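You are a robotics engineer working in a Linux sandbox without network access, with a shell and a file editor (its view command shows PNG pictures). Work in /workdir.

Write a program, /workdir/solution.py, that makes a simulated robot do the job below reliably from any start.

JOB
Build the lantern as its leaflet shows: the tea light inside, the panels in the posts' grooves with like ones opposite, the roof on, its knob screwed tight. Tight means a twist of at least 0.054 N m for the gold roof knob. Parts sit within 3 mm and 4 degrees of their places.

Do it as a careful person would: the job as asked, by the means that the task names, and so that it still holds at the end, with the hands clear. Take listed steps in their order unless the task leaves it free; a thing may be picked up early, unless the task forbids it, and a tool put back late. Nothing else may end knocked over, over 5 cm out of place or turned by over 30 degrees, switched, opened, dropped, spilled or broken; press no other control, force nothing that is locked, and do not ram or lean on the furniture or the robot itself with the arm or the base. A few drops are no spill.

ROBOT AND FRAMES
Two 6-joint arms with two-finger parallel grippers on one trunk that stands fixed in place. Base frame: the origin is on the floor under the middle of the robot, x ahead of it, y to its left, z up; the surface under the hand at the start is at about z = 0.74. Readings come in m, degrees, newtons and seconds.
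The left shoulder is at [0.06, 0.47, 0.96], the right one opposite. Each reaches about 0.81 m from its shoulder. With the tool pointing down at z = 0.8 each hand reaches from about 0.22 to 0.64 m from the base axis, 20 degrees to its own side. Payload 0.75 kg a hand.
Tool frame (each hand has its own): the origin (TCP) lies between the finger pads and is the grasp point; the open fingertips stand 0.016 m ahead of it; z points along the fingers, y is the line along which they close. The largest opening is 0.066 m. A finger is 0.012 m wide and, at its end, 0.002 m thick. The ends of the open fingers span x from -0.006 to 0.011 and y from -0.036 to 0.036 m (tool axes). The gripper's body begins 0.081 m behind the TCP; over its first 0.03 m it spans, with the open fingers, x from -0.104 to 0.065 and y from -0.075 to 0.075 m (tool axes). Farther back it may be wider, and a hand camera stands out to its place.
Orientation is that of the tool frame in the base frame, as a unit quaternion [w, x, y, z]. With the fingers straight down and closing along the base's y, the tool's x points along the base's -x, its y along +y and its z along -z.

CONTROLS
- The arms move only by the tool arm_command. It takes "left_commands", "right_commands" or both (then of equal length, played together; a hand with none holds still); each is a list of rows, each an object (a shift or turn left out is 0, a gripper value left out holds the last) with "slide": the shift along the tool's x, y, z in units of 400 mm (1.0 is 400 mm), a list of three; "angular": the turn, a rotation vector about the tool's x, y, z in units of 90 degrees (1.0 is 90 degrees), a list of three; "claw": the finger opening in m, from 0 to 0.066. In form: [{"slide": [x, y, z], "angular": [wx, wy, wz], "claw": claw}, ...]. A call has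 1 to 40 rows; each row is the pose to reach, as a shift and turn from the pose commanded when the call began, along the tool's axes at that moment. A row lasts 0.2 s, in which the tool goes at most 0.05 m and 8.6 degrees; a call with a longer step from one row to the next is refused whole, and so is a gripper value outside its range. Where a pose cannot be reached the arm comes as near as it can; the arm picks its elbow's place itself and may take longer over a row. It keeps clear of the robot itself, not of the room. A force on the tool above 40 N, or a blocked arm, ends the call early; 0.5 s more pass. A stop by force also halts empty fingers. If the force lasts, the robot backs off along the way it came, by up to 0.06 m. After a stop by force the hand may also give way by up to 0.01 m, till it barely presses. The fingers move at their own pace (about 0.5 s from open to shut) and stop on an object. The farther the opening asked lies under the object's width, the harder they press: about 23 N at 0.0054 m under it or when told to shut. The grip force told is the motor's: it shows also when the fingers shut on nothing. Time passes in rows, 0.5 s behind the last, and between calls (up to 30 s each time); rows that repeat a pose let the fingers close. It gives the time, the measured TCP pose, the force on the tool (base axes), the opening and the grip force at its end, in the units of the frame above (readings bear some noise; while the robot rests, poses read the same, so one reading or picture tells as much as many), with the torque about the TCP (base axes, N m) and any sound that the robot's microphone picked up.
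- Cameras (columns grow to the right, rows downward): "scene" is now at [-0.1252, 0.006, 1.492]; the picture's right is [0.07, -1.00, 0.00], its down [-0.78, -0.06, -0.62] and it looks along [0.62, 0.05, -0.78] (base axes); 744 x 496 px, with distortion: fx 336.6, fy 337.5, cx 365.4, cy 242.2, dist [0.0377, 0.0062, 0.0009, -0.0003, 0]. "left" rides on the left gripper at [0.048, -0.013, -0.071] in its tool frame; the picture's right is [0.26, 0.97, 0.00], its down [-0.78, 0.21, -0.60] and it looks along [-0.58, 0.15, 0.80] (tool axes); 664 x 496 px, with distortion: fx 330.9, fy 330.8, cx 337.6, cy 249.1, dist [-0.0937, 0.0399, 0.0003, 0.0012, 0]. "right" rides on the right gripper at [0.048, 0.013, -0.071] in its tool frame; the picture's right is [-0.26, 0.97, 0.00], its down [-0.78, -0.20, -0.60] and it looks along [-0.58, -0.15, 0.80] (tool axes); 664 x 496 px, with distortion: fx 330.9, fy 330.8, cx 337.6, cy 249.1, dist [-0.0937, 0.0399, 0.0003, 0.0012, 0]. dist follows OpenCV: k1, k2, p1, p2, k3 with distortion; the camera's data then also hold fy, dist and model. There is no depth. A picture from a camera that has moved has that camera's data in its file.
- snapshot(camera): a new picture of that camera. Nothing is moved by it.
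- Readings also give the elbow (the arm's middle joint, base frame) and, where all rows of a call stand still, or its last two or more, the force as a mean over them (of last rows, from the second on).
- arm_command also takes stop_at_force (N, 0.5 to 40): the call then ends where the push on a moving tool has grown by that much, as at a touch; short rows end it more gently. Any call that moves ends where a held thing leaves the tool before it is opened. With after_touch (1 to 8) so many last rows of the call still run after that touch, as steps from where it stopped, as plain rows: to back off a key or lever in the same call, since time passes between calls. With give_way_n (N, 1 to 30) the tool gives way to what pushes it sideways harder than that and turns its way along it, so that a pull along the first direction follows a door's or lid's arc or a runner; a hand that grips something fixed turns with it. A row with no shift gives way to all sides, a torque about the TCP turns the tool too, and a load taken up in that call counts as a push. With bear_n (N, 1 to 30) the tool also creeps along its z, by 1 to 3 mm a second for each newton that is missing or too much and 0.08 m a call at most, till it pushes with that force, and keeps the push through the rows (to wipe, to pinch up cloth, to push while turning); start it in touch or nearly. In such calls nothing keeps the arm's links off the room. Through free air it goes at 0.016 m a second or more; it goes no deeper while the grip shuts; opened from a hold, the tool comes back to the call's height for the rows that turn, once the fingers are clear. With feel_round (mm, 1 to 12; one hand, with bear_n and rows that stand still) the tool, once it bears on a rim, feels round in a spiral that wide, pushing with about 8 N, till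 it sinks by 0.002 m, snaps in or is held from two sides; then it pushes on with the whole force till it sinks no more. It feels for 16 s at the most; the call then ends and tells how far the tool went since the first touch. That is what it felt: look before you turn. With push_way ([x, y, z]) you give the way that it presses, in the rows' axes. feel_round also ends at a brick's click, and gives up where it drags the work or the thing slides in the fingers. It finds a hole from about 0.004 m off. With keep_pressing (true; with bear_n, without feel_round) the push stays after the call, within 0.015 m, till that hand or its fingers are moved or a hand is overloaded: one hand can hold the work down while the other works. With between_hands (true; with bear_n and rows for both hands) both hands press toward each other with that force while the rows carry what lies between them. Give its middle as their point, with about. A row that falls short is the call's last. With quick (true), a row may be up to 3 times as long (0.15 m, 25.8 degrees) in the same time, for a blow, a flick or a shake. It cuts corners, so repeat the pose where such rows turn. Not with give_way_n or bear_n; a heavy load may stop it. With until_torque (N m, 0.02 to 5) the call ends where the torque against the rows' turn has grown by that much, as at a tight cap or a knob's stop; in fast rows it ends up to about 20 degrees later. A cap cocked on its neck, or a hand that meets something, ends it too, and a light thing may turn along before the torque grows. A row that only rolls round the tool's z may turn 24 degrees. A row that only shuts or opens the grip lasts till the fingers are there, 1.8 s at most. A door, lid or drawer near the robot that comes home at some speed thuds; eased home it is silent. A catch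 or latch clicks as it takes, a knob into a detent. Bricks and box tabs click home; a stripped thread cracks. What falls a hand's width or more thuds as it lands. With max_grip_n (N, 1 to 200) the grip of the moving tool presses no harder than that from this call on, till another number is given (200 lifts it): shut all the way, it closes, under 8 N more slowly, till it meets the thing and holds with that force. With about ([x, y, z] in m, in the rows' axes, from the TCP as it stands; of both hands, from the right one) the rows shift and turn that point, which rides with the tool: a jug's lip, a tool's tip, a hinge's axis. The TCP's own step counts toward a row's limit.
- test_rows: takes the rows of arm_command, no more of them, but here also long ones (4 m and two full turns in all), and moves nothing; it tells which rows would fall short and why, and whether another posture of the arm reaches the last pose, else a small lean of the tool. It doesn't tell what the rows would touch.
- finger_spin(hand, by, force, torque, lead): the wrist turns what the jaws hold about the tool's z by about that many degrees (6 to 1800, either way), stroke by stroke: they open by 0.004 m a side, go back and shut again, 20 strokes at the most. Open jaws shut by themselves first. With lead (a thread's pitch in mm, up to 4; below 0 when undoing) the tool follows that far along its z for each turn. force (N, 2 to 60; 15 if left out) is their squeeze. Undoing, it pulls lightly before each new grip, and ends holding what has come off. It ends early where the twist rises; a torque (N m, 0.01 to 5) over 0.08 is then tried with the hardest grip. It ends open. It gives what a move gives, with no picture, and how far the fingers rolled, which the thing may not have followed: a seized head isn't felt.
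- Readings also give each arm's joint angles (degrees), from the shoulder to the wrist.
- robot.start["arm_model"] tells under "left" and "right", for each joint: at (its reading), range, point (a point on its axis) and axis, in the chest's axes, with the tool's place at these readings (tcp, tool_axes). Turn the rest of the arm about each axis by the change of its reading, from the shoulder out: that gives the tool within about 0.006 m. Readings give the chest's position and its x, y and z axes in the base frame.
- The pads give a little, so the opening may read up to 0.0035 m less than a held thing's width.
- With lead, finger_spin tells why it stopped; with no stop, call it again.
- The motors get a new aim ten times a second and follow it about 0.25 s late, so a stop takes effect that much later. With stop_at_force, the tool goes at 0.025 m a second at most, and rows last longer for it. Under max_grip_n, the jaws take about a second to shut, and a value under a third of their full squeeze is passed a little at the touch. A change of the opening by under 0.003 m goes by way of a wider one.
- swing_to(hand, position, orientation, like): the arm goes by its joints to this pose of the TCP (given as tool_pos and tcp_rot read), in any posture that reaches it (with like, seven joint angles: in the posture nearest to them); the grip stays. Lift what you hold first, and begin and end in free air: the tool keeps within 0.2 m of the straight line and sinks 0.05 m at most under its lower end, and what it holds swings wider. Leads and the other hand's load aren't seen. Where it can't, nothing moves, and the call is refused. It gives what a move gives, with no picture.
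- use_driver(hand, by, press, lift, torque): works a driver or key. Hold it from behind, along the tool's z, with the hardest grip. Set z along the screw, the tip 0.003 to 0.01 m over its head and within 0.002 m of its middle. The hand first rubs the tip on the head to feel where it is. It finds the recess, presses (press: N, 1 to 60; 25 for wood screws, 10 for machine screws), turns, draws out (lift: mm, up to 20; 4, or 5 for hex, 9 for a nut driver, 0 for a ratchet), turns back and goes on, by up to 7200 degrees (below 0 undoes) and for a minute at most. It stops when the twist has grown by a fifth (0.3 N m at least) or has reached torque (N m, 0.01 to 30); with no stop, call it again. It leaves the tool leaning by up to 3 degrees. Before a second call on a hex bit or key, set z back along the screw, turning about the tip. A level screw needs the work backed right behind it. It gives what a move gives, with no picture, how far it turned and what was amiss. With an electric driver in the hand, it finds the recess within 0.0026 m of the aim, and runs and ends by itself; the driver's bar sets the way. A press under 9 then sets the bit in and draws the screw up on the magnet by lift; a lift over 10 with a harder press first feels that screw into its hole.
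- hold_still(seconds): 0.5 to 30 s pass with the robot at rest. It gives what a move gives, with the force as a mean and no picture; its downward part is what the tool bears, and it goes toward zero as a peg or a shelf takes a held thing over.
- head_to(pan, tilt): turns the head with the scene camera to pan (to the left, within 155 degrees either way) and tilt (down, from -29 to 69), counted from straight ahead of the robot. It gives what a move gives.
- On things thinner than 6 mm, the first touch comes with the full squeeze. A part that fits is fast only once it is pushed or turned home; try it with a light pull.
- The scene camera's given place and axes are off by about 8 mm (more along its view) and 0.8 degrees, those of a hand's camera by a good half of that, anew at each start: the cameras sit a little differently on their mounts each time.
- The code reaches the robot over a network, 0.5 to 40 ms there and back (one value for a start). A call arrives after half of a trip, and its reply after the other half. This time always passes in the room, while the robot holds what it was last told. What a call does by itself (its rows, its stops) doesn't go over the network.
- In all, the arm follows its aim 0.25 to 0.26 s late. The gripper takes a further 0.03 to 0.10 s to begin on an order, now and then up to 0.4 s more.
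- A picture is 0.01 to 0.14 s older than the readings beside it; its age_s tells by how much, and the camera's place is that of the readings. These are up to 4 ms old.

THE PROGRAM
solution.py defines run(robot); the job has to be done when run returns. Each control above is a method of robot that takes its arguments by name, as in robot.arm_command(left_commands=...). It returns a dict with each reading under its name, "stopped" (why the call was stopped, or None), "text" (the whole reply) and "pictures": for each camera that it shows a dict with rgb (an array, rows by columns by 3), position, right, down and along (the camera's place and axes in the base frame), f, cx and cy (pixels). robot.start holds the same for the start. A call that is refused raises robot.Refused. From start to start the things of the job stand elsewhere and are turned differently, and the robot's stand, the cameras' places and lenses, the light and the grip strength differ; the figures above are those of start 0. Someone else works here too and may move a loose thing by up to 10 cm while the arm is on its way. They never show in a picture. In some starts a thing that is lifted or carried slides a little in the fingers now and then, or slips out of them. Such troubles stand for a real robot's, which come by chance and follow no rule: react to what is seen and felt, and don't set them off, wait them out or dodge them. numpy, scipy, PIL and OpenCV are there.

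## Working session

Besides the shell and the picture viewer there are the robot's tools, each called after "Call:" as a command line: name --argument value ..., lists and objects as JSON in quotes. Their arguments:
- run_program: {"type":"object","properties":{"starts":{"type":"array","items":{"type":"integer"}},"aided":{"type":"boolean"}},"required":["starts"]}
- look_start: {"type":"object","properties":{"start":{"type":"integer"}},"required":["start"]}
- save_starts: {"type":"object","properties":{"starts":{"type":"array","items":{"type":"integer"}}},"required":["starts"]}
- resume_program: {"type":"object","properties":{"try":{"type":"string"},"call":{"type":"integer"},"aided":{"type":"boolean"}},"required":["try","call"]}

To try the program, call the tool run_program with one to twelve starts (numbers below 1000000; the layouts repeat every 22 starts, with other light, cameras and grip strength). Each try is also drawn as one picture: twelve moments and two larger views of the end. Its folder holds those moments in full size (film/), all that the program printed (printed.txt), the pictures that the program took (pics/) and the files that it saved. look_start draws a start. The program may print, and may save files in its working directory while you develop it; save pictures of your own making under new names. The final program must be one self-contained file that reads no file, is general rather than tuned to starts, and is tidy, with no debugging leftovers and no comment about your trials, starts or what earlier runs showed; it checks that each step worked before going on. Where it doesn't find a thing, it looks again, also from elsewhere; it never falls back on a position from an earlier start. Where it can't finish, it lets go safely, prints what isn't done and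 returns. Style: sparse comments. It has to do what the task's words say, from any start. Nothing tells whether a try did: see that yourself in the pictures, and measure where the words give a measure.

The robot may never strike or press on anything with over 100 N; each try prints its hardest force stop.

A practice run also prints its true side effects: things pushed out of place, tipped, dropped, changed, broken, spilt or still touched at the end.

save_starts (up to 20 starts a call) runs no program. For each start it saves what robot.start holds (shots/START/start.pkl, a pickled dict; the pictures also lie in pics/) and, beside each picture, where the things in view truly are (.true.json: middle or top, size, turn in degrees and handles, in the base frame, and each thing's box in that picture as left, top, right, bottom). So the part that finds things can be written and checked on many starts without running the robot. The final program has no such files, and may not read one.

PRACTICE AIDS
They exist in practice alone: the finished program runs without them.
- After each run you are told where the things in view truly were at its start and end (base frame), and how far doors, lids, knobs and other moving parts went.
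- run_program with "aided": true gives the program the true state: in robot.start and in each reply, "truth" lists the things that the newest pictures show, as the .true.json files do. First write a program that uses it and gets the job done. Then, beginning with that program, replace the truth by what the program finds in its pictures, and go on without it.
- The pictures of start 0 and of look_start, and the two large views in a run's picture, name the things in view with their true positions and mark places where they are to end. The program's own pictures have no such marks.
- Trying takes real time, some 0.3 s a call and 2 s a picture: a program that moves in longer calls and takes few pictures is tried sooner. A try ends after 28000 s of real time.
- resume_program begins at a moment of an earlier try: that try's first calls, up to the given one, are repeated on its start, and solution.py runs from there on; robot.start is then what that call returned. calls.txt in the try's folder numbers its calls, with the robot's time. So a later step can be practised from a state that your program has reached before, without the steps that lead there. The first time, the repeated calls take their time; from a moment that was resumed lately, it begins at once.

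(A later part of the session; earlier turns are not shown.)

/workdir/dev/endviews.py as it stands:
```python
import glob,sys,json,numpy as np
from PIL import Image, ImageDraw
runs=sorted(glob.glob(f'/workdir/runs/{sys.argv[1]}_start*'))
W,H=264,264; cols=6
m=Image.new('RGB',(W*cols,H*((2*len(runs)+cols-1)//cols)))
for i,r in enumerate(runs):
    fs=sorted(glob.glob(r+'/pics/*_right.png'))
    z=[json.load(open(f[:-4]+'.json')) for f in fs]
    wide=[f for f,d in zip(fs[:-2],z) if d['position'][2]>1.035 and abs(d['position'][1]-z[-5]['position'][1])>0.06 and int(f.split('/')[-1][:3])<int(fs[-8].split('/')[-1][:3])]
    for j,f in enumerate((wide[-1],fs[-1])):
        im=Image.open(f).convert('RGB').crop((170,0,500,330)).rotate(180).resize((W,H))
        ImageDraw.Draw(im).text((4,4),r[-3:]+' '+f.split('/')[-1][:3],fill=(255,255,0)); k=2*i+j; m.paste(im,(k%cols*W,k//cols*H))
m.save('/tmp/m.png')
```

View /tmp/m.png

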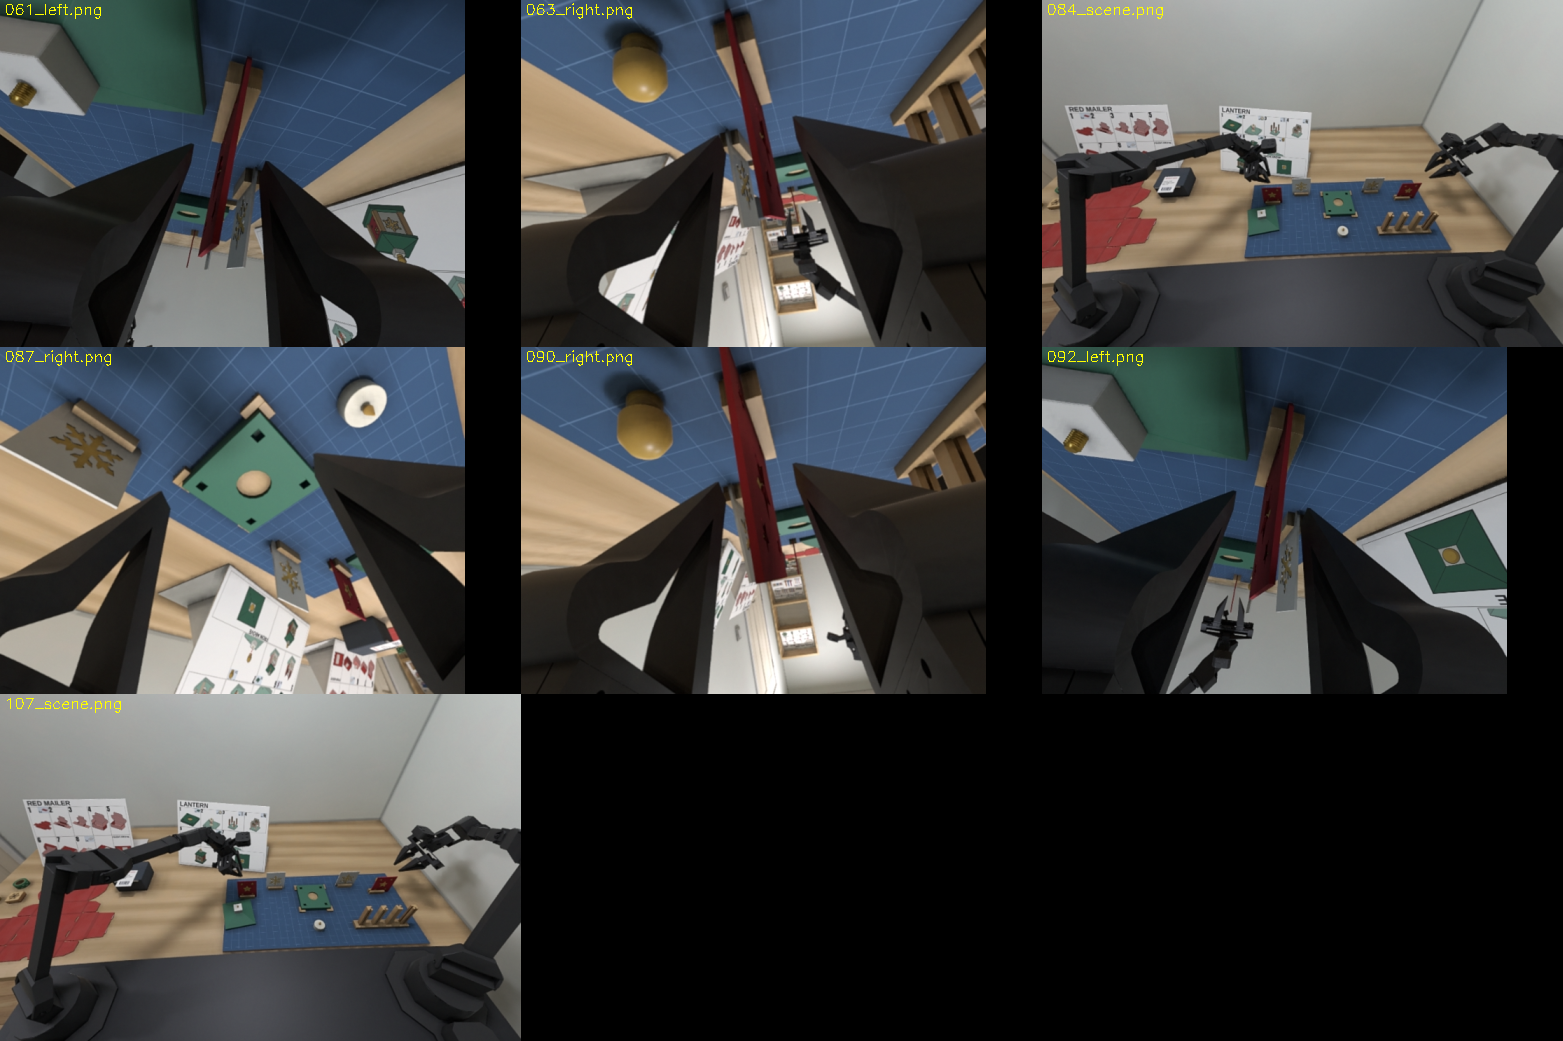

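Call:
run_program --starts '[268,269,270,271,272,273,274,275,276,277]' --aided false

```text
start 268: the program ran to its end; ended at 730 s after 555 calls; force stops 0; side effects: none; picture: runs/053_start268/film.png
truly, at the start (base frame, m): battery tea light middle [0.37, -0.118, 0.765], turned 124.0 degrees; grooved corner post middle [0.46, -0.125, 0.809], turned 0.0 degrees; grooved corner post middle [0.46, -0.175, 0.809], turned 0.0 degrees; grooved corner post middle [0.46, -0.225, 0.809], turned 90.0 degrees; grooved corner post middle [0.46, -0.275, 0.809], turned -90.0 degrees; white snowflake panel middle [0.649, 0.17, 0.8], turned -90.0 degrees; red star panel middle [0.609, -0.25, 0.8], turned -90.0 degrees; white snowflake panel middle [0.649, -0.13, 0.8], turned -90.0 degrees; red star panel middle [0.609, 0.29, 0.8], turned -90.0 degrees; lantern roof middle [0.514, 0.341, 0.781], turned 93.0 degrees; gold roof knob middle [0.649, -0.22, 0.767], turned -120.0 degrees; blue project board middle [0.55, 0.02, 0.754], turned -90.0 degrees; lantern base middle [0.59, 0.02, 0.761], turned -90.0 degrees
truly, at the end (base frame, m): grooved corner post middle [0.544, -0.036, 0.813], turned 179.0 degrees; grooved corner post middle [0.545, 0.048, 0.813], turned 88.0 degrees; grooved corner post middle [0.629, 0.046, 0.813], turned -1.0 degrees; white snowflake panel middle [0.544, 0.005, 0.818], turned -91.0 degrees; red star panel middle [0.588, 0.047, 0.818], turned 179.0 degrees; lantern roof middle [0.586, 0.004, 0.892], turned -1.0 degrees; gold roof knob middle [0.586, 0.004, 0.93], turned -28.0 degrees; red mailer right front ear middle [0.425, 0.595, 0.741], turned to -0.0 degrees (shut 90.0, open 0.0); red mailer front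 wall middle [0.424, 0.71, 0.741], turned to 0.0 degrees (shut 90.0, open 0.0); red mailer right wall top middle [0.51, 0.554, 0.741], turned to 0.0 degrees (shut 90.0, open 0.0); red mailer right outer wall middle [0.51, 0.587, 0.741], turned to -0.0 degrees (shut 90.0, open 0.0); red mailer right inner wall middle [0.51, 0.522, 0.741], turned to 0.0 degrees (shut 90.0, open 0.0); red mailer middle [0.51, 0.71, 0.741], turned -90.0 degrees; red mailer left front ear middle [0.425, 0.825, 0.741], turned to -0.0 degrees (shut 90.0, open 0.0); red mailer right back ear middle [0.595, 0.595, 0.741], turned to 0.0 degrees (shut 90.0, open 0.0); red mailer back wall middle [0.596, 0.71, 0.741], turned to -0.0 degrees (shut 90.0, open 0.0)
truly, parts that move: red mailer right front ear turns from 90 (shut) to 0 (open) degrees: -0 at the start, -0 to -0 on the way, -0 at the end; red mailer front wall turns from 90 (shut) to 0 (open) degrees: 0 at the start, 0 to 0 on the way, 0 at the end; red mailer right wall top turns from 90 (shut) to 0 (open) degrees: 0 at the start, 0 to 0 on the way, 0 at the end; red mailer right outer wall turns from 90 (shut) to 0 (open) degrees: -0 at the start, -0 to -0 on the way, -0 at the end; red mailer right inner wall turns from 90 (shut) to 0 (open) degrees: 0 at the start, 0 to 0 on the way, 0 at the end; red mailer right back ear turns from 90 (shut) to 0 (open) degrees: 0 at the start, 0 to 0 on the way, 0 at the end; red mailer left front ear turns from 90 (shut) to 0 (open) degrees: -0 at the start, -0 to -0 on the way, -0 at the end; red mailer back wall turns from 90 (shut) to 0 (open) degrees: -0 at the start, -0 to -0 on the way, -0 at the end
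The lantern is built.

start 269: the program ran to its end; ended at 697 s after 519 calls; force stops 0; side effects: none; picture: runs/053_start269/film.png
truly, at the start (base frame, m): battery tea light middle [0.445, 0.147, 0.771], turned 145.0 degrees; grooved corner post middle [0.36, -0.175, 0.809], turned 0.0 degrees; grooved corner post middle [0.36, -0.225, 0.809], turned 0.0 degrees; grooved corner post middle [0.36, -0.275, 0.809], turned 90.0 degrees; grooved corner post middle [0.36, -0.325, 0.809], turned -90.0 degrees; white snowflake panel middle [0.549, 0.12, 0.8], turned -90.0 degrees; red star panel middle [0.509, -0.3, 0.8], turned -90.0 degrees; white snowflake panel middle [0.549, -0.18, 0.8], turned -90.0 degrees; red star panel middle [0.509, 0.24, 0.8], turned -90.0 degrees; lantern roof middle [0.378, 0.293, 0.781], turned -40.0 degrees; gold roof knob middle [0.441, -0.144, 0.767], turned -36.0 degrees; blue project board middle [0.45, -0.03, 0.754], turned -90.0 degrees; lantern base middle [0.49, -0.03, 0.761], turned -90.0 degrees; lantern leaflet middle [0.741, -0.129, 0.873], turned -93.0 degrees
truly, at the end (base frame, m): grooved corner post middle [0.442, -0.089, 0.813], turned 180.0 degrees; grooved corner post middle [0.442, -0.005, 0.813], turned 90.0 degrees; grooved corner post middle [0.526, -0.005, 0.813], turned 1.0 degrees; white snowflake panel middle [0.442, -0.047, 0.818], turned -90.0 degrees; red star panel middle [0.485, -0.005, 0.818], turned 180.0 degrees; lantern roof middle [0.484, -0.047, 0.892], turned -89.0 degrees; gold roof knob middle [0.484, -0.047, 0.93], turned 161.0 degrees; red mailer right front ear middle [0.325, 0.545, 0.741], turned to -0.0 degrees (shut 90.0, open 0.0); red mailer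 front wall middle [0.324, 0.66, 0.741], turned to 0.0 degrees (shut 90.0, open 0.0); red mailer right outer wall middle [0.41, 0.537, 0.741], turned to -0.0 degrees (shut 90.0, open 0.0); red mailer right wall top middle [0.41, 0.504, 0.741], turned to 0.0 degrees (shut 90.0, open 0.0); red mailer right inner wall middle [0.41, 0.472, 0.741], turned to 0.0 degrees (shut 90.0, open 0.0); red mailer middle [0.41, 0.66, 0.741], turned -90.0 degrees; red mailer right back ear middle [0.494, 0.545, 0.741], turned to 0.0 degrees (shut 90.0, open 0.0); red mailer left front ear middle [0.325, 0.775, 0.741], turned to -0.0 degrees (shut 90.0, open 0.0); red mailer back wall middle [0.496, 0.66, 0.741], turned to -0.0 degrees (shut 90.0, open 0.0)
truly, parts that move: red mailer right front ear turns from 90 (shut) to 0 (open) degrees: -0 at the start, -0 to -0 on the way, -0 at the end; red mailer front wall turns from 90 (shut) to 0 (open) degrees: 0 at the start, 0 to 0 on the way, 0 at the end; red mailer right outer wall turns from 90 (shut) to 0 (open) degrees: -0 at the start, -0 to -0 on the way, -0 at the end; red mailer right wall top turns from 90 (shut) to 0 (open) degrees: 0 at the start, 0 to 0 on the way, 0 at the end; red mailer right inner wall turns from 90 (shut) to 0 (open) degrees: 0 at the start, 0 to 0 on the way, 0 at the end; red mailer right back ear turns from 90 (shut) to 0 (open) degrees: 0 at the start, 0 to 0 on the way, 0 at the end; red mailer left front ear turns from 90 (shut) to 0 (open) degrees: -0 at the start, -0 to -0 on the way, -0 at the end; red mailer back wall turns from 90 (shut) to 0 (open) degrees: -0 at the start, -0 to -0 on the way, -0 at the end
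The lantern is built.

start 270: the program ran to its end; ended at 724 s after 540 calls; force stops 0; side effects: none; picture: runs/053_start270/film.png
truly, at the start (base frame, m): battery tea light middle [0.319, 0.194, 0.765], turned 52.0 degrees; grooved corner post middle [0.41, -0.175, 0.809], turned 0.0 degrees; grooved corner post middle [0.41, -0.225, 0.809], turned 0.0 degrees; grooved corner post middle [0.41, -0.275, 0.809], turned 90.0 degrees; grooved corner post middle [0.41, -0.325, 0.809], turned -90.0 degrees; white snowflake panel middle [0.599, 0.12, 0.8], turned -90.0 degrees; red star panel middle [0.559, -0.3, 0.8], turned -90.0 degrees; white snowflake panel middle [0.599, -0.18, 0.8], turned -90.0 degrees; red star panel middle [0.559, 0.24, 0.8], turned -90.0 degrees; lantern roof middle [0.465, 0.229, 0.781], turned 114.0 degrees; gold roof knob middle [0.369, 0.125, 0.767], turned -68.0 degrees; blue project board middle [0.5, -0.03, 0.754], turned -90.0 degrees; lantern base middle [0.54, -0.03, 0.761], turned -90.0 degrees
truly, at the end (base frame, m): grooved corner post middle [0.489, -0.097, 0.813], turned -179.0 degrees; grooved corner post middle [0.489, -0.013, 0.813], turned 89.0 degrees; grooved corner post middle [0.573, -0.013, 0.813], turned -1.0 degrees; white snowflake panel middle [0.489, -0.056, 0.818], turned -90.0 degrees; red star panel middle [0.531, -0.013, 0.818], turned 180.0 degrees; lantern roof middle [0.531, -0.055, 0.892], turned 91.0 degrees; gold roof knob middle [0.531, -0.055, 0.93], turned 34.0 degrees; red mailer right front ear middle [0.375, 0.545, 0.741], turned to -0.0 degrees (shut 90.0, open 0.0); red mailer front wall middle [0.374, 0.66, 0.741], turned to 0.0 degrees (shut 90.0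, open 0.0); red mailer right outer wall middle [0.46, 0.537, 0.741], turned to -0.0 degrees (shut 90.0, open 0.0); red mailer right wall top middle [0.46, 0.504, 0.741], turned to 0.0 degrees (shut 90.0, open 0.0); red mailer middle [0.46, 0.66, 0.741], turned -90.0 degrees; red mailer right inner wall middle [0.46, 0.472, 0.741], turned to 0.0 degrees (shut 90.0, open 0.0); red mailer right back ear middle [0.545, 0.545, 0.741], turned to 0.0 degrees (shut 90.0, open 0.0); red mailer left outer wall middle [0.46, 0.783, 0.741], turned to -0.0 degrees (shut 90.0, open 0.0); red mailer back wall middle [0.546, 0.66, 0.741], turned to -0.0 degrees (shut 90.0, open 0.0)
truly, parts that move: red mailer right front ear turns from 90 (shut) to 0 (open) degrees: -0 at the start, -0 to -0 on the way, -0 at the end; red mailer front wall turns from 90 (shut) to 0 (open) degrees: 0 at the start, 0 to 0 on the way, 0 at the end; red mailer right outer wall turns from 90 (shut) to 0 (open) degrees: -0 at the start, -0 to -0 on the way, -0 at the end; red mailer right wall top turns from 90 (shut) to 0 (open) degrees: 0 at the start, 0 to 0 on the way, 0 at the end; red mailer right inner wall turns from 90 (shut) to 0 (open) degrees: 0 at the start, 0 to 0 on the way, 0 at the end; red mailer right back ear turns from 90 (shut) to 0 (open) degrees: 0 at the start, 0 to 0 on the way, 0 at the end; red mailer left outer wall turns from 90 (shut) to 0 (open) degrees: -0 at the start, -0 to -0 on the way, -0 at the end; red mailer back wall turns from 90 (shut) to 0 (open) degrees: -0 at the start, -0 to -0 on the way, -0 at the end
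The lantern is built.

start 271: the program ran to its end; ended at 694 s after 504 calls; force stops 0; side effects: none; picture: runs/053_start271/film.png
truly, at the start (base frame, m): battery tea light middle [0.463, 0.179, 0.771], turned 41.0 degrees; grooved corner post middle [0.36, -0.075, 0.809], turned 0.0 degrees; grooved corner post middle [0.36, -0.125, 0.809], turned 0.0 degrees; grooved corner post middle [0.36, -0.175, 0.809], turned 90.0 degrees; grooved corner post middle [0.36, -0.225, 0.809], turned -90.0 degrees; white snowflake panel middle [0.549, 0.22, 0.8], turned -90.0 degrees; red star panel middle [0.509, -0.2, 0.8], turned -90.0 degrees; white snowflake panel middle [0.549, -0.08, 0.8], turned -90.0 degrees; red star panel middle [0.509, 0.34, 0.8], turned -90.0 degrees; lantern roof middle [0.336, 0.37, 0.781], turned 54.0 degrees; gold roof knob middle [0.603, 0.165, 0.767], turned 135.0 degrees; blue project board middle [0.45, 0.07, 0.754], turned -90.0 degrees; lantern base middle [0.49, 0.07, 0.761], turned -90.0 degrees
truly, at the end (base frame, m): grooved corner post middle [0.436, 0.003, 0.813], turned -180.0 degrees; grooved corner post middle [0.436, 0.087, 0.813], turned 91.0 degrees; grooved corner post middle [0.52, 0.087, 0.813], turned 0.0 degrees; white snowflake panel middle [0.436, 0.045, 0.818], turned -90.0 degrees; red star panel middle [0.479, 0.088, 0.818], turned 180.0 degrees; lantern roof middle [0.478, 0.045, 0.892], turned 1.0 degrees; gold roof knob middle [0.478, 0.045, 0.93], turned -150.0 degrees; red mailer right front ear middle [0.325, 0.645, 0.741], turned to -0.0 degrees (shut 90.0, open 0.0); red mailer right inner wall middle [0.41, 0.572, 0.741], turned to 0.0 degrees (shut 90.0, open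 0.0); red mailer right wall top middle [0.41, 0.604, 0.741], turned to 0.0 degrees (shut 90.0, open 0.0); red mailer right outer wall middle [0.41, 0.637, 0.741], turned to -0.0 degrees (shut 90.0, open 0.0); red mailer front wall middle [0.324, 0.76, 0.741], turned to 0.0 degrees (shut 90.0, open 0.0); address label middle [0.576, 0.51, 0.815], turned -90.0 degrees; red mailer right back ear middle [0.495, 0.645, 0.741], turned to 0.0 degrees (shut 90.0, open 0.0); red mailer middle [0.41, 0.76, 0.741], turned -90.0 degrees; red mailer back wall middle [0.496, 0.76, 0.741], turned to -0.0 degrees (shut 90.0, open 0.0)
truly, parts that move: red mailer right front ear turns from 90 (shut) to 0 (open) degrees: -0 at the start, -0 to -0 on the way, -0 at the end; red mailer right inner wall turns from 90 (shut) to 0 (open) degrees: 0 at the start, 0 to 0 on the way, 0 at the end; red mailer right wall top turns from 90 (shut) to 0 (open) degrees: 0 at the start, 0 to 0 on the way, 0 at the end; red mailer right outer wall turns from 90 (shut) to 0 (open) degrees: -0 at the start, -0 to -0 on the way, -0 at the end; red mailer front wall turns from 90 (shut) to 0 (open) degrees: 0 at the start, 0 to 0 on the way, 0 at the end; red mailer right back ear turns from 90 (shut) to 0 (open) degrees: 0 at the start, 0 to 0 on the way, 0 at the end; red mailer back wall turns from 90 (shut) to 0 (open) degrees: -0 at the start, -0 to -0 on the way, -0 at the end
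The lantern is built.

start 272: the program ran to its end; ended at 770 s after 576 calls; force stops 0; side effects: none; picture: runs/053_start272/film.png
truly, at the start (base frame, m): battery tea light middle [0.318, -0.082, 0.765], turned -173.0 degrees; grooved corner post middle [0.41, -0.125, 0.809], turned 0.0 degrees; grooved corner post middle [0.41, -0.175, 0.809], turned 0.0 degrees; grooved corner post middle [0.41, -0.225, 0.809], turned 90.0 degrees; grooved corner post middle [0.41, -0.275, 0.809], turned -90.0 degrees; white snowflake panel middle [0.599, 0.17, 0.8], turned -90.0 degrees; red star panel middle [0.559, -0.25, 0.8], turned -90.0 degrees; white snowflake panel middle [0.599, -0.13, 0.8], turned -90.0 degrees; red star panel middle [0.559, 0.29, 0.8], turned -90.0 degrees; lantern roof middle [0.391, 0.241, 0.781], turned 175.0 degrees; gold roof knob middle [0.506, 0.137, 0.767], turned 137.0 degrees; blue project board middle [0.5, 0.02, 0.754], turned -90.0 degrees; lantern base middle [0.54, 0.02, 0.761], turned -90.0 degrees
truly, at the end (base frame, m): grooved corner post middle [0.494, -0.043, 0.813], turned 179.0 degrees; grooved corner post middle [0.495, 0.041, 0.813], turned 90.0 degrees; grooved corner post middle [0.579, 0.04, 0.813], turned -1.0 degrees; white snowflake panel middle [0.494, -0.001, 0.818], turned -91.0 degrees; red star panel middle [0.537, 0.041, 0.818], turned 179.0 degrees; lantern roof middle [0.537, -0.002, 0.892], turned 90.0 degrees; gold roof knob middle [0.537, -0.002, 0.93], turned 117.0 degrees; red mailer right front ear middle [0.375, 0.595, 0.741], turned to -0.0 degrees (shut 90.0, open 0.0); red mailer right wall top middle [0.46, 0.554, 0.741], turned to 0.0 degrees (shut 90.0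, open 0.0); red mailer front wall middle [0.374, 0.71, 0.741], turned to 0.0 degrees (shut 90.0, open 0.0); red mailer right outer wall middle [0.46, 0.587, 0.741], turned to -0.0 degrees (shut 90.0, open 0.0); red mailer right inner wall middle [0.46, 0.522, 0.741], turned to 0.0 degrees (shut 90.0, open 0.0); red mailer middle [0.46, 0.71, 0.741], turned -90.0 degrees; red mailer right back ear middle [0.544, 0.595, 0.741], turned to 0.0 degrees (shut 90.0, open 0.0); red mailer left front ear middle [0.375, 0.825, 0.741], turned to -0.0 degrees (shut 90.0, open 0.0); address label middle [0.625, 0.46, 0.815], turned -90.0 degrees
truly, parts that move: red mailer right front ear turns from 90 (shut) to 0 (open) degrees: -0 at the start, -0 to -0 on the way, -0 at the end; red mailer front wall turns from 90 (shut) to 0 (open) degrees: 0 at the start, 0 to 0 on the way, 0 at the end; red mailer right wall top turns from 90 (shut) to 0 (open) degrees: 0 at the start, 0 to 0 on the way, 0 at the end; red mailer right outer wall turns from 90 (shut) to 0 (open) degrees: -0 at the start, -0 to -0 on the way, -0 at the end; red mailer right inner wall turns from 90 (shut) to 0 (open) degrees: 0 at the start, 0 to 0 on the way, 0 at the end; red mailer right back ear turns from 90 (shut) to 0 (open) degrees: 0 at the start, 0 to 0 on the way, 0 at the end; red mailer left front ear turns from 90 (shut) to 0 (open) degrees: -0 at the start, -0 to -0 on the way, -0 at the end
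Trying again: a move ended early: stopped in row 4 (right hand): the held thing left the tool; the commanded pose is now the measured one
The lantern is built.

start 273: the program ran to its end; ended at 739 s after 546 calls; force stops 0; side effects: none; picture: runs/053_start273/film.png
truly, at the start (base frame, m): battery tea light middle [0.388, 0.087, 0.771], turned -37.0 degrees; grooved corner post middle [0.36, -0.075, 0.809], turned 0.0 degrees; grooved corner post middle [0.36, -0.125, 0.809], turned 0.0 degrees; grooved corner post middle [0.36, -0.175, 0.809], turned 90.0 degrees; grooved corner post middle [0.36, -0.225, 0.809], turned -90.0 degrees; white snowflake panel middle [0.549, 0.22, 0.8], turned -90.0 degrees; red star panel middle [0.509, -0.2, 0.8], turned -90.0 degrees; white snowflake panel middle [0.549, -0.08, 0.8], turned -90.0 degrees; red star panel middle [0.509, 0.34, 0.8], turned -90.0 degrees; lantern roof middle [0.33, 0.327, 0.781], turned -77.0 degrees; gold roof knob middle [0.436, -0.133, 0.767], turned -48.0 degrees; lantern base middle [0.49, 0.07, 0.761], turned -90.0 degrees; blue project board middle [0.45, 0.07, 0.754], turned -90.0 degrees; address label middle [0.576, 0.51, 0.815], turned -90.0 degrees
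truly, at the end (base frame, m): grooved corner post middle [0.442, 0.089, 0.813], turned 89.0 degrees; grooved corner post middle [0.441, 0.005, 0.813], turned 179.0 degrees; grooved corner post middle [0.526, 0.088, 0.813], turned -1.0 degrees; white snowflake panel middle [0.441, 0.047, 0.818], turned -91.0 degrees; red star panel middle [0.484, 0.089, 0.818], turned 179.0 degrees; lantern roof middle [0.483, 0.047, 0.892], turned -180.0 degrees; gold roof knob middle [0.483, 0.047, 0.93], turned 48.0 degrees; red mailer right front ear middle [0.325, 0.645, 0.741], turned to -0.0 degrees (shut 90.0, open 0.0); red mailer right inner wall middle [0.41, 0.572, 0.741], turned to 0.0 degrees (shut 90.0, open 0.0); red mailer right wall top middle [0.41, 0.604, 0.741], turned to 0.0 degrees (shut 90.0, open 0.0); red mailer right outer wall middle [0.41, 0.637, 0.741], turned to -0.0 degrees (shut 90.0, open 0.0); red mailer front wall middle [0.324, 0.76, 0.741], turned to 0.0 degrees (shut 90.0, open 0.0); address label middle [0.576, 0.51, 0.815], turned -90.0 degrees; red mailer right back ear middle [0.495, 0.645, 0.741], turned to 0.0 degrees (shut 90.0, open 0.0); red mailer middle [0.41, 0.76, 0.741], turned -90.0 degrees; red mailer back wall middle [0.496, 0.76, 0.741], turned to -0.0 degrees (shut 90.0, open 0.0)
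truly, parts that move: red mailer right front ear turns from 90 (shut) to 0 (open) degrees: -0 at the start, -0 to -0 on the way, -0 at the end; red mailer right inner wall turns from 90 (shut) to 0 (open) degrees: 0 at the start, 0 to 0 on the way, 0 at the end; red mailer right wall top turns from 90 (shut) to 0 (open) degrees: 0 at the start, 0 to 0 on the way, 0 at the end; red mailer right outer wall turns from 90 (shut) to 0 (open) degrees: -0 at the start, -0 to -0 on the way, -0 at the end; red mailer front wall turns from 90 (shut) to 0 (open) degrees: 0 at the start, 0 to 0 on the way, 0 at the end; red mailer right back ear turns from 90 (shut) to 0 (open) degrees: 0 at the start, 0 to 0 on the way, 0 at the end; red mailer back wall turns from 90 (shut) to 0 (open) degrees: -0 at the start, -0 to -0 on the way, -0 at the end
The lantern is built.

start 274: the program ran to its end; ended at 812 s after 626 calls; force stops 0; side effects: none; picture: runs/053_start274/film.png
truly, at the start (base frame, m): battery tea light middle [0.674, 0.309, 0.771], turned -52.0 degrees; grooved corner post middle [0.46, -0.175, 0.809], turned 0.0 degrees; grooved corner post middle [0.46, -0.225, 0.809], turned 0.0 degrees; grooved corner post middle [0.46, -0.275, 0.809], turned 90.0 degrees; grooved corner post middle [0.46, -0.325, 0.809], turned -90.0 degrees; white snowflake panel middle [0.649, 0.12, 0.8], turned -90.0 degrees; red star panel middle [0.609, -0.3, 0.8], turned -90.0 degrees; white snowflake panel middle [0.649, -0.18, 0.8], turned -90.0 degrees; red star panel middle [0.609, 0.24, 0.8], turned -90.0 degrees; lantern roof middle [0.529, 0.199, 0.781], turned -168.0 degrees; gold roof knob middle [0.364, -0.003, 0.755], turned -175.0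 degrees; red mailer front wall middle [0.424, 0.66, 0.741], turned to 0.0 degrees (shut 90.0, open 0.0); red mailer left front ear middle [0.425, 0.775, 0.741], turned to -0.0 degrees (shut 90.0, open 0.0); red mailer middle [0.51, 0.66, 0.741], turned -90.0 degrees; red mailer right front ear middle [0.425, 0.545, 0.741], turned to -0.0 degrees (shut 90.0, open 0.0); red mailer left outer wall middle [0.51, 0.783, 0.741], turned to -0.0 degrees (shut 90.0, open 0.0)
truly, at the end (base frame, m): grooved corner post middle [0.54, -0.098, 0.813], turned -180.0 degrees; grooved corner post middle [0.54, -0.014, 0.813], turned 91.0 degrees; grooved corner post middle [0.624, -0.014, 0.813], turned 0.0 degrees; white snowflake panel middle [0.539, -0.056, 0.818], turned -90.0 degrees; red star panel middle [0.582, -0.013, 0.818], turned 180.0 degrees; lantern roof middle [0.582, -0.056, 0.892], turned -179.0 degrees; gold roof knob middle [0.582, -0.056, 0.93], turned 160.0 degrees; red mailer right front ear middle [0.425, 0.545, 0.741], turned to -0.0 degrees (shut 90.0, open 0.0); red mailer front wall middle [0.424, 0.66, 0.741], turned to 0.0 degrees (shut 90.0, open 0.0); red mailer right outer wall middle [0.51, 0.537, 0.741], turned to -0.0 degrees (shut 90.0, open 0.0); red mailer right wall top middle [0.51, 0.504, 0.741], turned to 0.0 degrees (shut 90.0, open 0.0); red mailer right inner wall middle [0.51, 0.472, 0.741], turned to 0.0 degrees (shut 90.0, open 0.0); red mailer middle [0.51, 0.66, 0.741], turned -90.0 degrees; red mailer left front ear middle [0.425, 0.775, 0.741], turned to -0.0 degrees (shut 90.0, open 0.0); red mailer right back ear middle [0.595, 0.545, 0.741], turned to 0.0 degrees (shut 90.0, open 0.0); red mailer left outer wall middle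 [0.51, 0.783, 0.741], turned to -0.0 degrees (shut 90.0, open 0.0)
truly, parts that move: red mailer front wall turns from 90 (shut) to 0 (open) degrees: 0 at the start, 0 to 0 on the way, 0 at the end; red mailer left front ear turns from 90 (shut) to 0 (open) degrees: -0 at the start, -0 to -0 on the way, -0 at the end; red mailer right front ear turns from 90 (shut) to 0 (open) degrees: -0 at the start, -0 to -0 on the way, -0 at the end; red mailer left outer wall turns from 90 (shut) to 0 (open) degrees: -0 at the start, -0 to -0 on the way, -0 at the end; red mailer right outer wall turns from 90 (shut) to 0 (open) degrees: -0 at the start, -0 to -0 on the way, -0 at the end; red mailer right wall top turns from 90 (shut) to 0 (open) degrees: 0 at the start, 0 to 0 on the way, 0 at the end; red mailer right inner wall turns from 90 (shut) to 0 (open) degrees: 0 at the start, 0 to 0 on the way, 0 at the end; red mailer right back ear turns from 90 (shut) to 0 (open) degrees: 0 at the start, 0 to 0 on the way, 0 at the end
The lantern is built.

start 275: the program ran to its end; ended at 731 s after 544 calls; force stops 0; side effects: none; picture: runs/053_start275/film.png
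truly, at the start (base frame, m): battery tea light middle [0.407, 0.133, 0.771], turned -171.0 degrees; grooved corner post middle [0.31, -0.125, 0.809], turned 0.0 degrees; grooved corner post middle [0.31, -0.175, 0.809], turned 0.0 degrees; grooved corner post middle [0.31, -0.225, 0.809], turned 90.0 degrees; grooved corner post middle [0.31, -0.275, 0.809], turned -90.0 degrees; white snowflake panel middle [0.499, 0.17, 0.8], turned -90.0 degrees; red star panel middle [0.459, -0.25, 0.8], turned -90.0 degrees; white snowflake panel middle [0.499, -0.13, 0.8], turned -90.0 degrees; red star panel middle [0.459, 0.29, 0.8], turned -90.0 degrees; lantern roof middle [0.354, 0.272, 0.781], turned 34.0 degrees; gold roof knob middle [0.423, -0.179, 0.767], turned 21.0 degrees; lantern base middle [0.44, 0.02, 0.761], turned -90.0 degrees; blue project board middle [0.4, 0.02, 0.754], turned -90.0 degrees; lantern leaflet middle [0.704, 0.088, 0.873], turned -90.0 degrees
truly, at the end (base frame, m): grooved corner post middle [0.39, -0.041, 0.813], turned 180.0 degrees; grooved corner post middle [0.39, 0.043, 0.813], turned 91.0 degrees; grooved corner post middle [0.474, 0.043, 0.813], turned 1.0 degrees; white snowflake panel middle [0.39, 0.001, 0.818], turned -90.0 degrees; red star panel middle [0.432, 0.044, 0.818], turned 180.0 degrees; lantern roof middle [0.432, 0.001, 0.892], turned 1.0 degrees; gold roof knob middle [0.432, 0.001, 0.93], turned -97.0 degrees; red mailer right front ear middle [0.275, 0.595, 0.741], turned to -0.0 degrees (shut 90.0, open 0.0); red mailer right wall top middle [0.36, 0.554, 0.741], turned to 0.0 degrees (shut 90.0, open 0.0); red mailer right outer wall middle [0.36, 0.587, 0.741], turned to -0.0 degrees (shut 90.0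, open 0.0); red mailer right inner wall middle [0.36, 0.522, 0.741], turned to 0.0 degrees (shut 90.0, open 0.0); red mailer front wall middle [0.274, 0.71, 0.741], turned to 0.0 degrees (shut 90.0, open 0.0); red mailer right back ear middle [0.444, 0.595, 0.741], turned to 0.0 degrees (shut 90.0, open 0.0); red mailer middle [0.36, 0.71, 0.741], turned -90.0 degrees; address label middle [0.525, 0.46, 0.815], turned -90.0 degrees; red mailer back wall middle [0.446, 0.71, 0.741], turned to -0.0 degrees (shut 90.0, open 0.0)
truly, parts that move: red mailer right front ear turns from 90 (shut) to 0 (open) degrees: -0 at the start, -0 to -0 on the way, -0 at the end; red mailer right wall top turns from 90 (shut) to 0 (open) degrees: 0 at the start, 0 to 0 on the way, 0 at the end; red mailer right outer wall turns from 90 (shut) to 0 (open) degrees: -0 at the start, -0 to -0 on the way, -0 at the end; red mailer right inner wall turns from 90 (shut) to 0 (open) degrees: 0 at the start, 0 to 0 on the way, 0 at the end; red mailer front wall turns from 90 (shut) to 0 (open) degrees: 0 at the start, 0 to 0 on the way, 0 at the end; red mailer right back ear turns from 90 (shut) to 0 (open) degrees: 0 at the start, 0 to 0 on the way, 0 at the end; red mailer back wall turns from 90 (shut) to 0 (open) degrees: -0 at the start, -0 to -0 on the way, -0 at the end
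The lantern is built.

start 276: the program ran to its end; ended at 710 s after 535 calls; force stops 1, the hardest at 40 N; side effects: none; picture: runs/053_start276/film.png
truly, at the start (base frame, m): battery tea light middle [0.537, -0.238, 0.771], turned -143.0 degrees; grooved corner post middle [0.41, -0.275, 0.809], turned 0.0 degrees; grooved corner post middle [0.41, -0.325, 0.809], turned 0.0 degrees; grooved corner post middle [0.41, -0.375, 0.809], turned 90.0 degrees; grooved corner post middle [0.41, -0.425, 0.809], turned -90.0 degrees; white snowflake panel middle [0.599, 0.02, 0.8], turned -90.0 degrees; red star panel middle [0.559, -0.4, 0.8], turned -90.0 degrees; white snowflake panel middle [0.599, -0.28, 0.8], turned -90.0 degrees; red star panel middle [0.559, 0.14, 0.8], turned -90.0 degrees; lantern roof middle [0.377, -0.115, 0.781], turned 141.0 degrees; gold roof knob middle [0.347, -0.25, 0.767], turned 151.0 degrees; blue project board middle [0.5, -0.13, 0.754], turned -90.0 degrees; lantern base middle [0.54, -0.13, 0.761], turned -90.0 degrees; address label middle [0.626, 0.31, 0.815], turned -90.0 degrees
truly, at the end (base frame, m): grooved corner post middle [0.492, -0.189, 0.813], turned 180.0 degrees; grooved corner post middle [0.493, -0.105, 0.813], turned 90.0 degrees; grooved corner post middle [0.577, -0.105, 0.813], turned -1.0 degrees; white snowflake panel middle [0.492, -0.147, 0.818], turned -91.0 degrees; red star panel middle [0.535, -0.105, 0.818], turned 179.0 degrees; lantern roof middle [0.534, -0.147, 0.892], turned 0.0 degrees; gold roof knob middle [0.534, -0.147, 0.93], turned -110.0 degrees; red mailer front wall middle [0.374, 0.56, 0.741], turned to 0.0 degrees (shut 90.0, open 0.0);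 red mailer left front ear middle [0.375, 0.675, 0.741], turned to -0.0 degrees (shut 90.0, open 0.0); red mailer right front ear middle [0.375, 0.445, 0.741], turned to -0.0 degrees (shut 90.0, open 0.0); red mailer middle [0.46, 0.56, 0.741], turned -90.0 degrees; red mailer left outer wall middle [0.46, 0.683, 0.741], turned to -0.0 degrees (shut 90.0, open 0.0); red mailer right outer wall middle [0.46, 0.437, 0.741], turned to -0.0 degrees (shut 90.0, open 0.0); red mailer left wall top middle [0.46, 0.716, 0.741], turned to 0.0 degrees (shut 90.0, open 0.0); red mailer right wall top middle [0.46, 0.404, 0.741], turned to 0.0 degrees (shut 90.0, open 0.0); red mailer left inner wall middle [0.46, 0.748, 0.741], turned to 0.0 degrees (shut 90.0, open 0.0)
truly, parts that move: red mailer front wall turns from 90 (shut) to 0 (open) degrees: 0 at the start, 0 to 0 on the way, 0 at the end; red mailer right front ear turns from 90 (shut) to 0 (open) degrees: -0 at the start, -0 to -0 on the way, -0 at the end; red mailer left front ear turns from 90 (shut) to 0 (open) degrees: -0 at the start, -0 to -0 on the way, -0 at the end; red mailer right outer wall turns from 90 (shut) to 0 (open) degrees: -0 at the start, -0 to -0 on the way, -0 at the end; red mailer right inner wall turns from 90 (shut) to 0 (open) degrees: 0 at the start, 0 to 0 on the way, 0 at the end; red mailer left outer wall turns from 90 (shut) to 0 (open) degrees: -0 at the start, -0 to -0 on the way, -0 at the end; red mailer right wall top turns from 90 (shut) to 0 (open) degrees: 0 at the start, 0 to 0 on the way, 0 at the end; red mailer right back ear turns from 90 (shut) to 0 (open) degrees: 0 at the start, 0 to 0 on the way, 0 at the end
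Sliding the board: a move ended early: stopped in row 1 (left hand): the force on the tool passed its limit at 40 N (the readings are from after the stop); the commanded pose is now the measured one
The lantern is built.

start 277: the program ran to its end; ended at 758 s after 573 calls; force stops 0; side effects: none; picture: runs/053_start277/film.png
truly, at the start (base frame, m): battery tea light middle [0.452, 0.144, 0.771], turned 34.0 degrees; grooved corner post middle [0.41, -0.225, 0.809], turned 0.0 degrees; grooved corner post middle [0.41, -0.275, 0.809], turned 0.0 degrees; grooved corner post middle [0.41, -0.325, 0.809], turned 90.0 degrees; grooved corner post middle [0.41, -0.375, 0.809], turned -90.0 degrees; white snowflake panel middle [0.599, 0.07, 0.8], turned -90.0 degrees; red star panel middle [0.559, -0.35, 0.8], turned -90.0 degrees; white snowflake panel middle [0.599, -0.23, 0.8], turned -90.0 degrees; red star panel middle [0.559, 0.19, 0.8], turned -90.0 degrees; lantern roof middle [0.432, 0.262, 0.781], turned -28.0 degrees; gold roof knob middle [0.482, -0.203, 0.767], turned 159.0 degrees; blue project board middle [0.5, -0.08, 0.754], turned -90.0 degrees; lantern base middle [0.54, -0.08, 0.761], turned -90.0 degrees
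truly, at the end (base frame, m): grooved corner post middle [0.493, -0.141, 0.813], turned -180.0 degrees; grooved corner post middle [0.494, -0.057, 0.813], turned 91.0 degrees; grooved corner post middle [0.578, -0.058, 0.813], turned 1.0 degrees; white snowflake panel middle [0.493, -0.1, 0.818], turned -90.0 degrees; red star panel middle [0.536, -0.057, 0.818], turned 180.0 degrees; lantern roof middle [0.536, -0.1, 0.893], turned -89.0 degrees; gold roof knob middle [0.536, -0.1, 0.93], turned 81.0 degrees; red mailer front wall middle [0.374, 0.61, 0.741], turned to 0.0 degrees (shut 90.0, open 0.0); red mailer right front ear middle [0.375, 0.495, 0.741], turned to -0.0 degrees (shut 90.0, open 0.0); red mailer middle [0.46, 0.61, 0.741], turned -90.0 degrees; red mailer right outer wall middle [0.46, 0.487, 0.741], turned to -0.0 degrees (shut 90.0, open 0.0); red mailer left front ear middle [0.375, 0.725, 0.741], turned to -0.0 degrees (shut 90.0, open 0.0); red mailer right wall top middle [0.46, 0.454, 0.741], turned to 0.0 degrees (shut 90.0, open 0.0); red mailer right inner wall middle [0.46, 0.422, 0.741], turned to 0.0 degrees (shut 90.0, open 0.0); red mailer left outer wall middle [0.46, 0.733, 0.741], turned to -0.0 degrees (shut 90.0, open 0.0); red mailer back wall middle [0.546, 0.61, 0.741], turned to -0.0 degrees (shut 90.0, open 0.0)
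truly, parts that move: red mailer front wall turns from 90 (shut) to 0 (open) degrees: 0 at the start, 0 to 0 on the way, 0 at the end; red mailer right front ear turns from 90 (shut) to 0 (open) degrees: -0 at the start, -0 to -0 on the way, -0 at the end; red mailer right outer wall turns from 90 (shut) to 0 (open) degrees: -0 at the start, -0 to -0 on the way, -0 at the end; red mailer left front ear turns from 90 (shut) to 0 (open) degrees: -0 at the start, -0 to -0 on the way, -0 at the end; red mailer right inner wall turns from 90 (shut) to 0 (open) degrees: 0 at the start, 0 to 0 on the way, 0 at the end; red mailer right wall top turns from 90 (shut) to 0 (open) degrees: 0 at the start, 0 to 0 on the way, 0 at the end; red mailer right back ear turns from 90 (shut) to 0 (open) degrees: 0 at the start, 0 to 0 on the way, 0 at the end; red mailer left outer wall turns from 90 (shut) to 0 (open) degrees: -0 at the start, -0 to -0 on the way, -0 at the end
The lantern is built.
```

```bash
cd /workdir; cmp solution.py dev/final_v4.txt && echo same; wc solution.py; python3 dev/endviews.py 053; ls runs | tail -12; echo; cat runs/053_start272/printed.txt; ls runs/053_start272 runs/053_start272/film
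```

```text
same
 1844 11354 90374 solution.py
052_start266
052_start267
053_start268
053_start269
053_start270
053_start271
053_start272
053_start273
053_start274
053_start275
053_start276
053_start277

Trying again: a move ended early: stopped in row 4 (right hand): the held thing left the tool; the commanded pose is now the measured one
The lantern is built.
runs/053_start272:
calls.txt
film
film.png
pics
printed.txt
solution.py

runs/053_start272/film:
00_0s.png
01_21s.png
02_69s.png
03_105s.png
04_148s.png
05_189s.png
06_270s.png
07_334s.png
08_463s.png
09_575s.png
10_747s.png
11_770s.png
```

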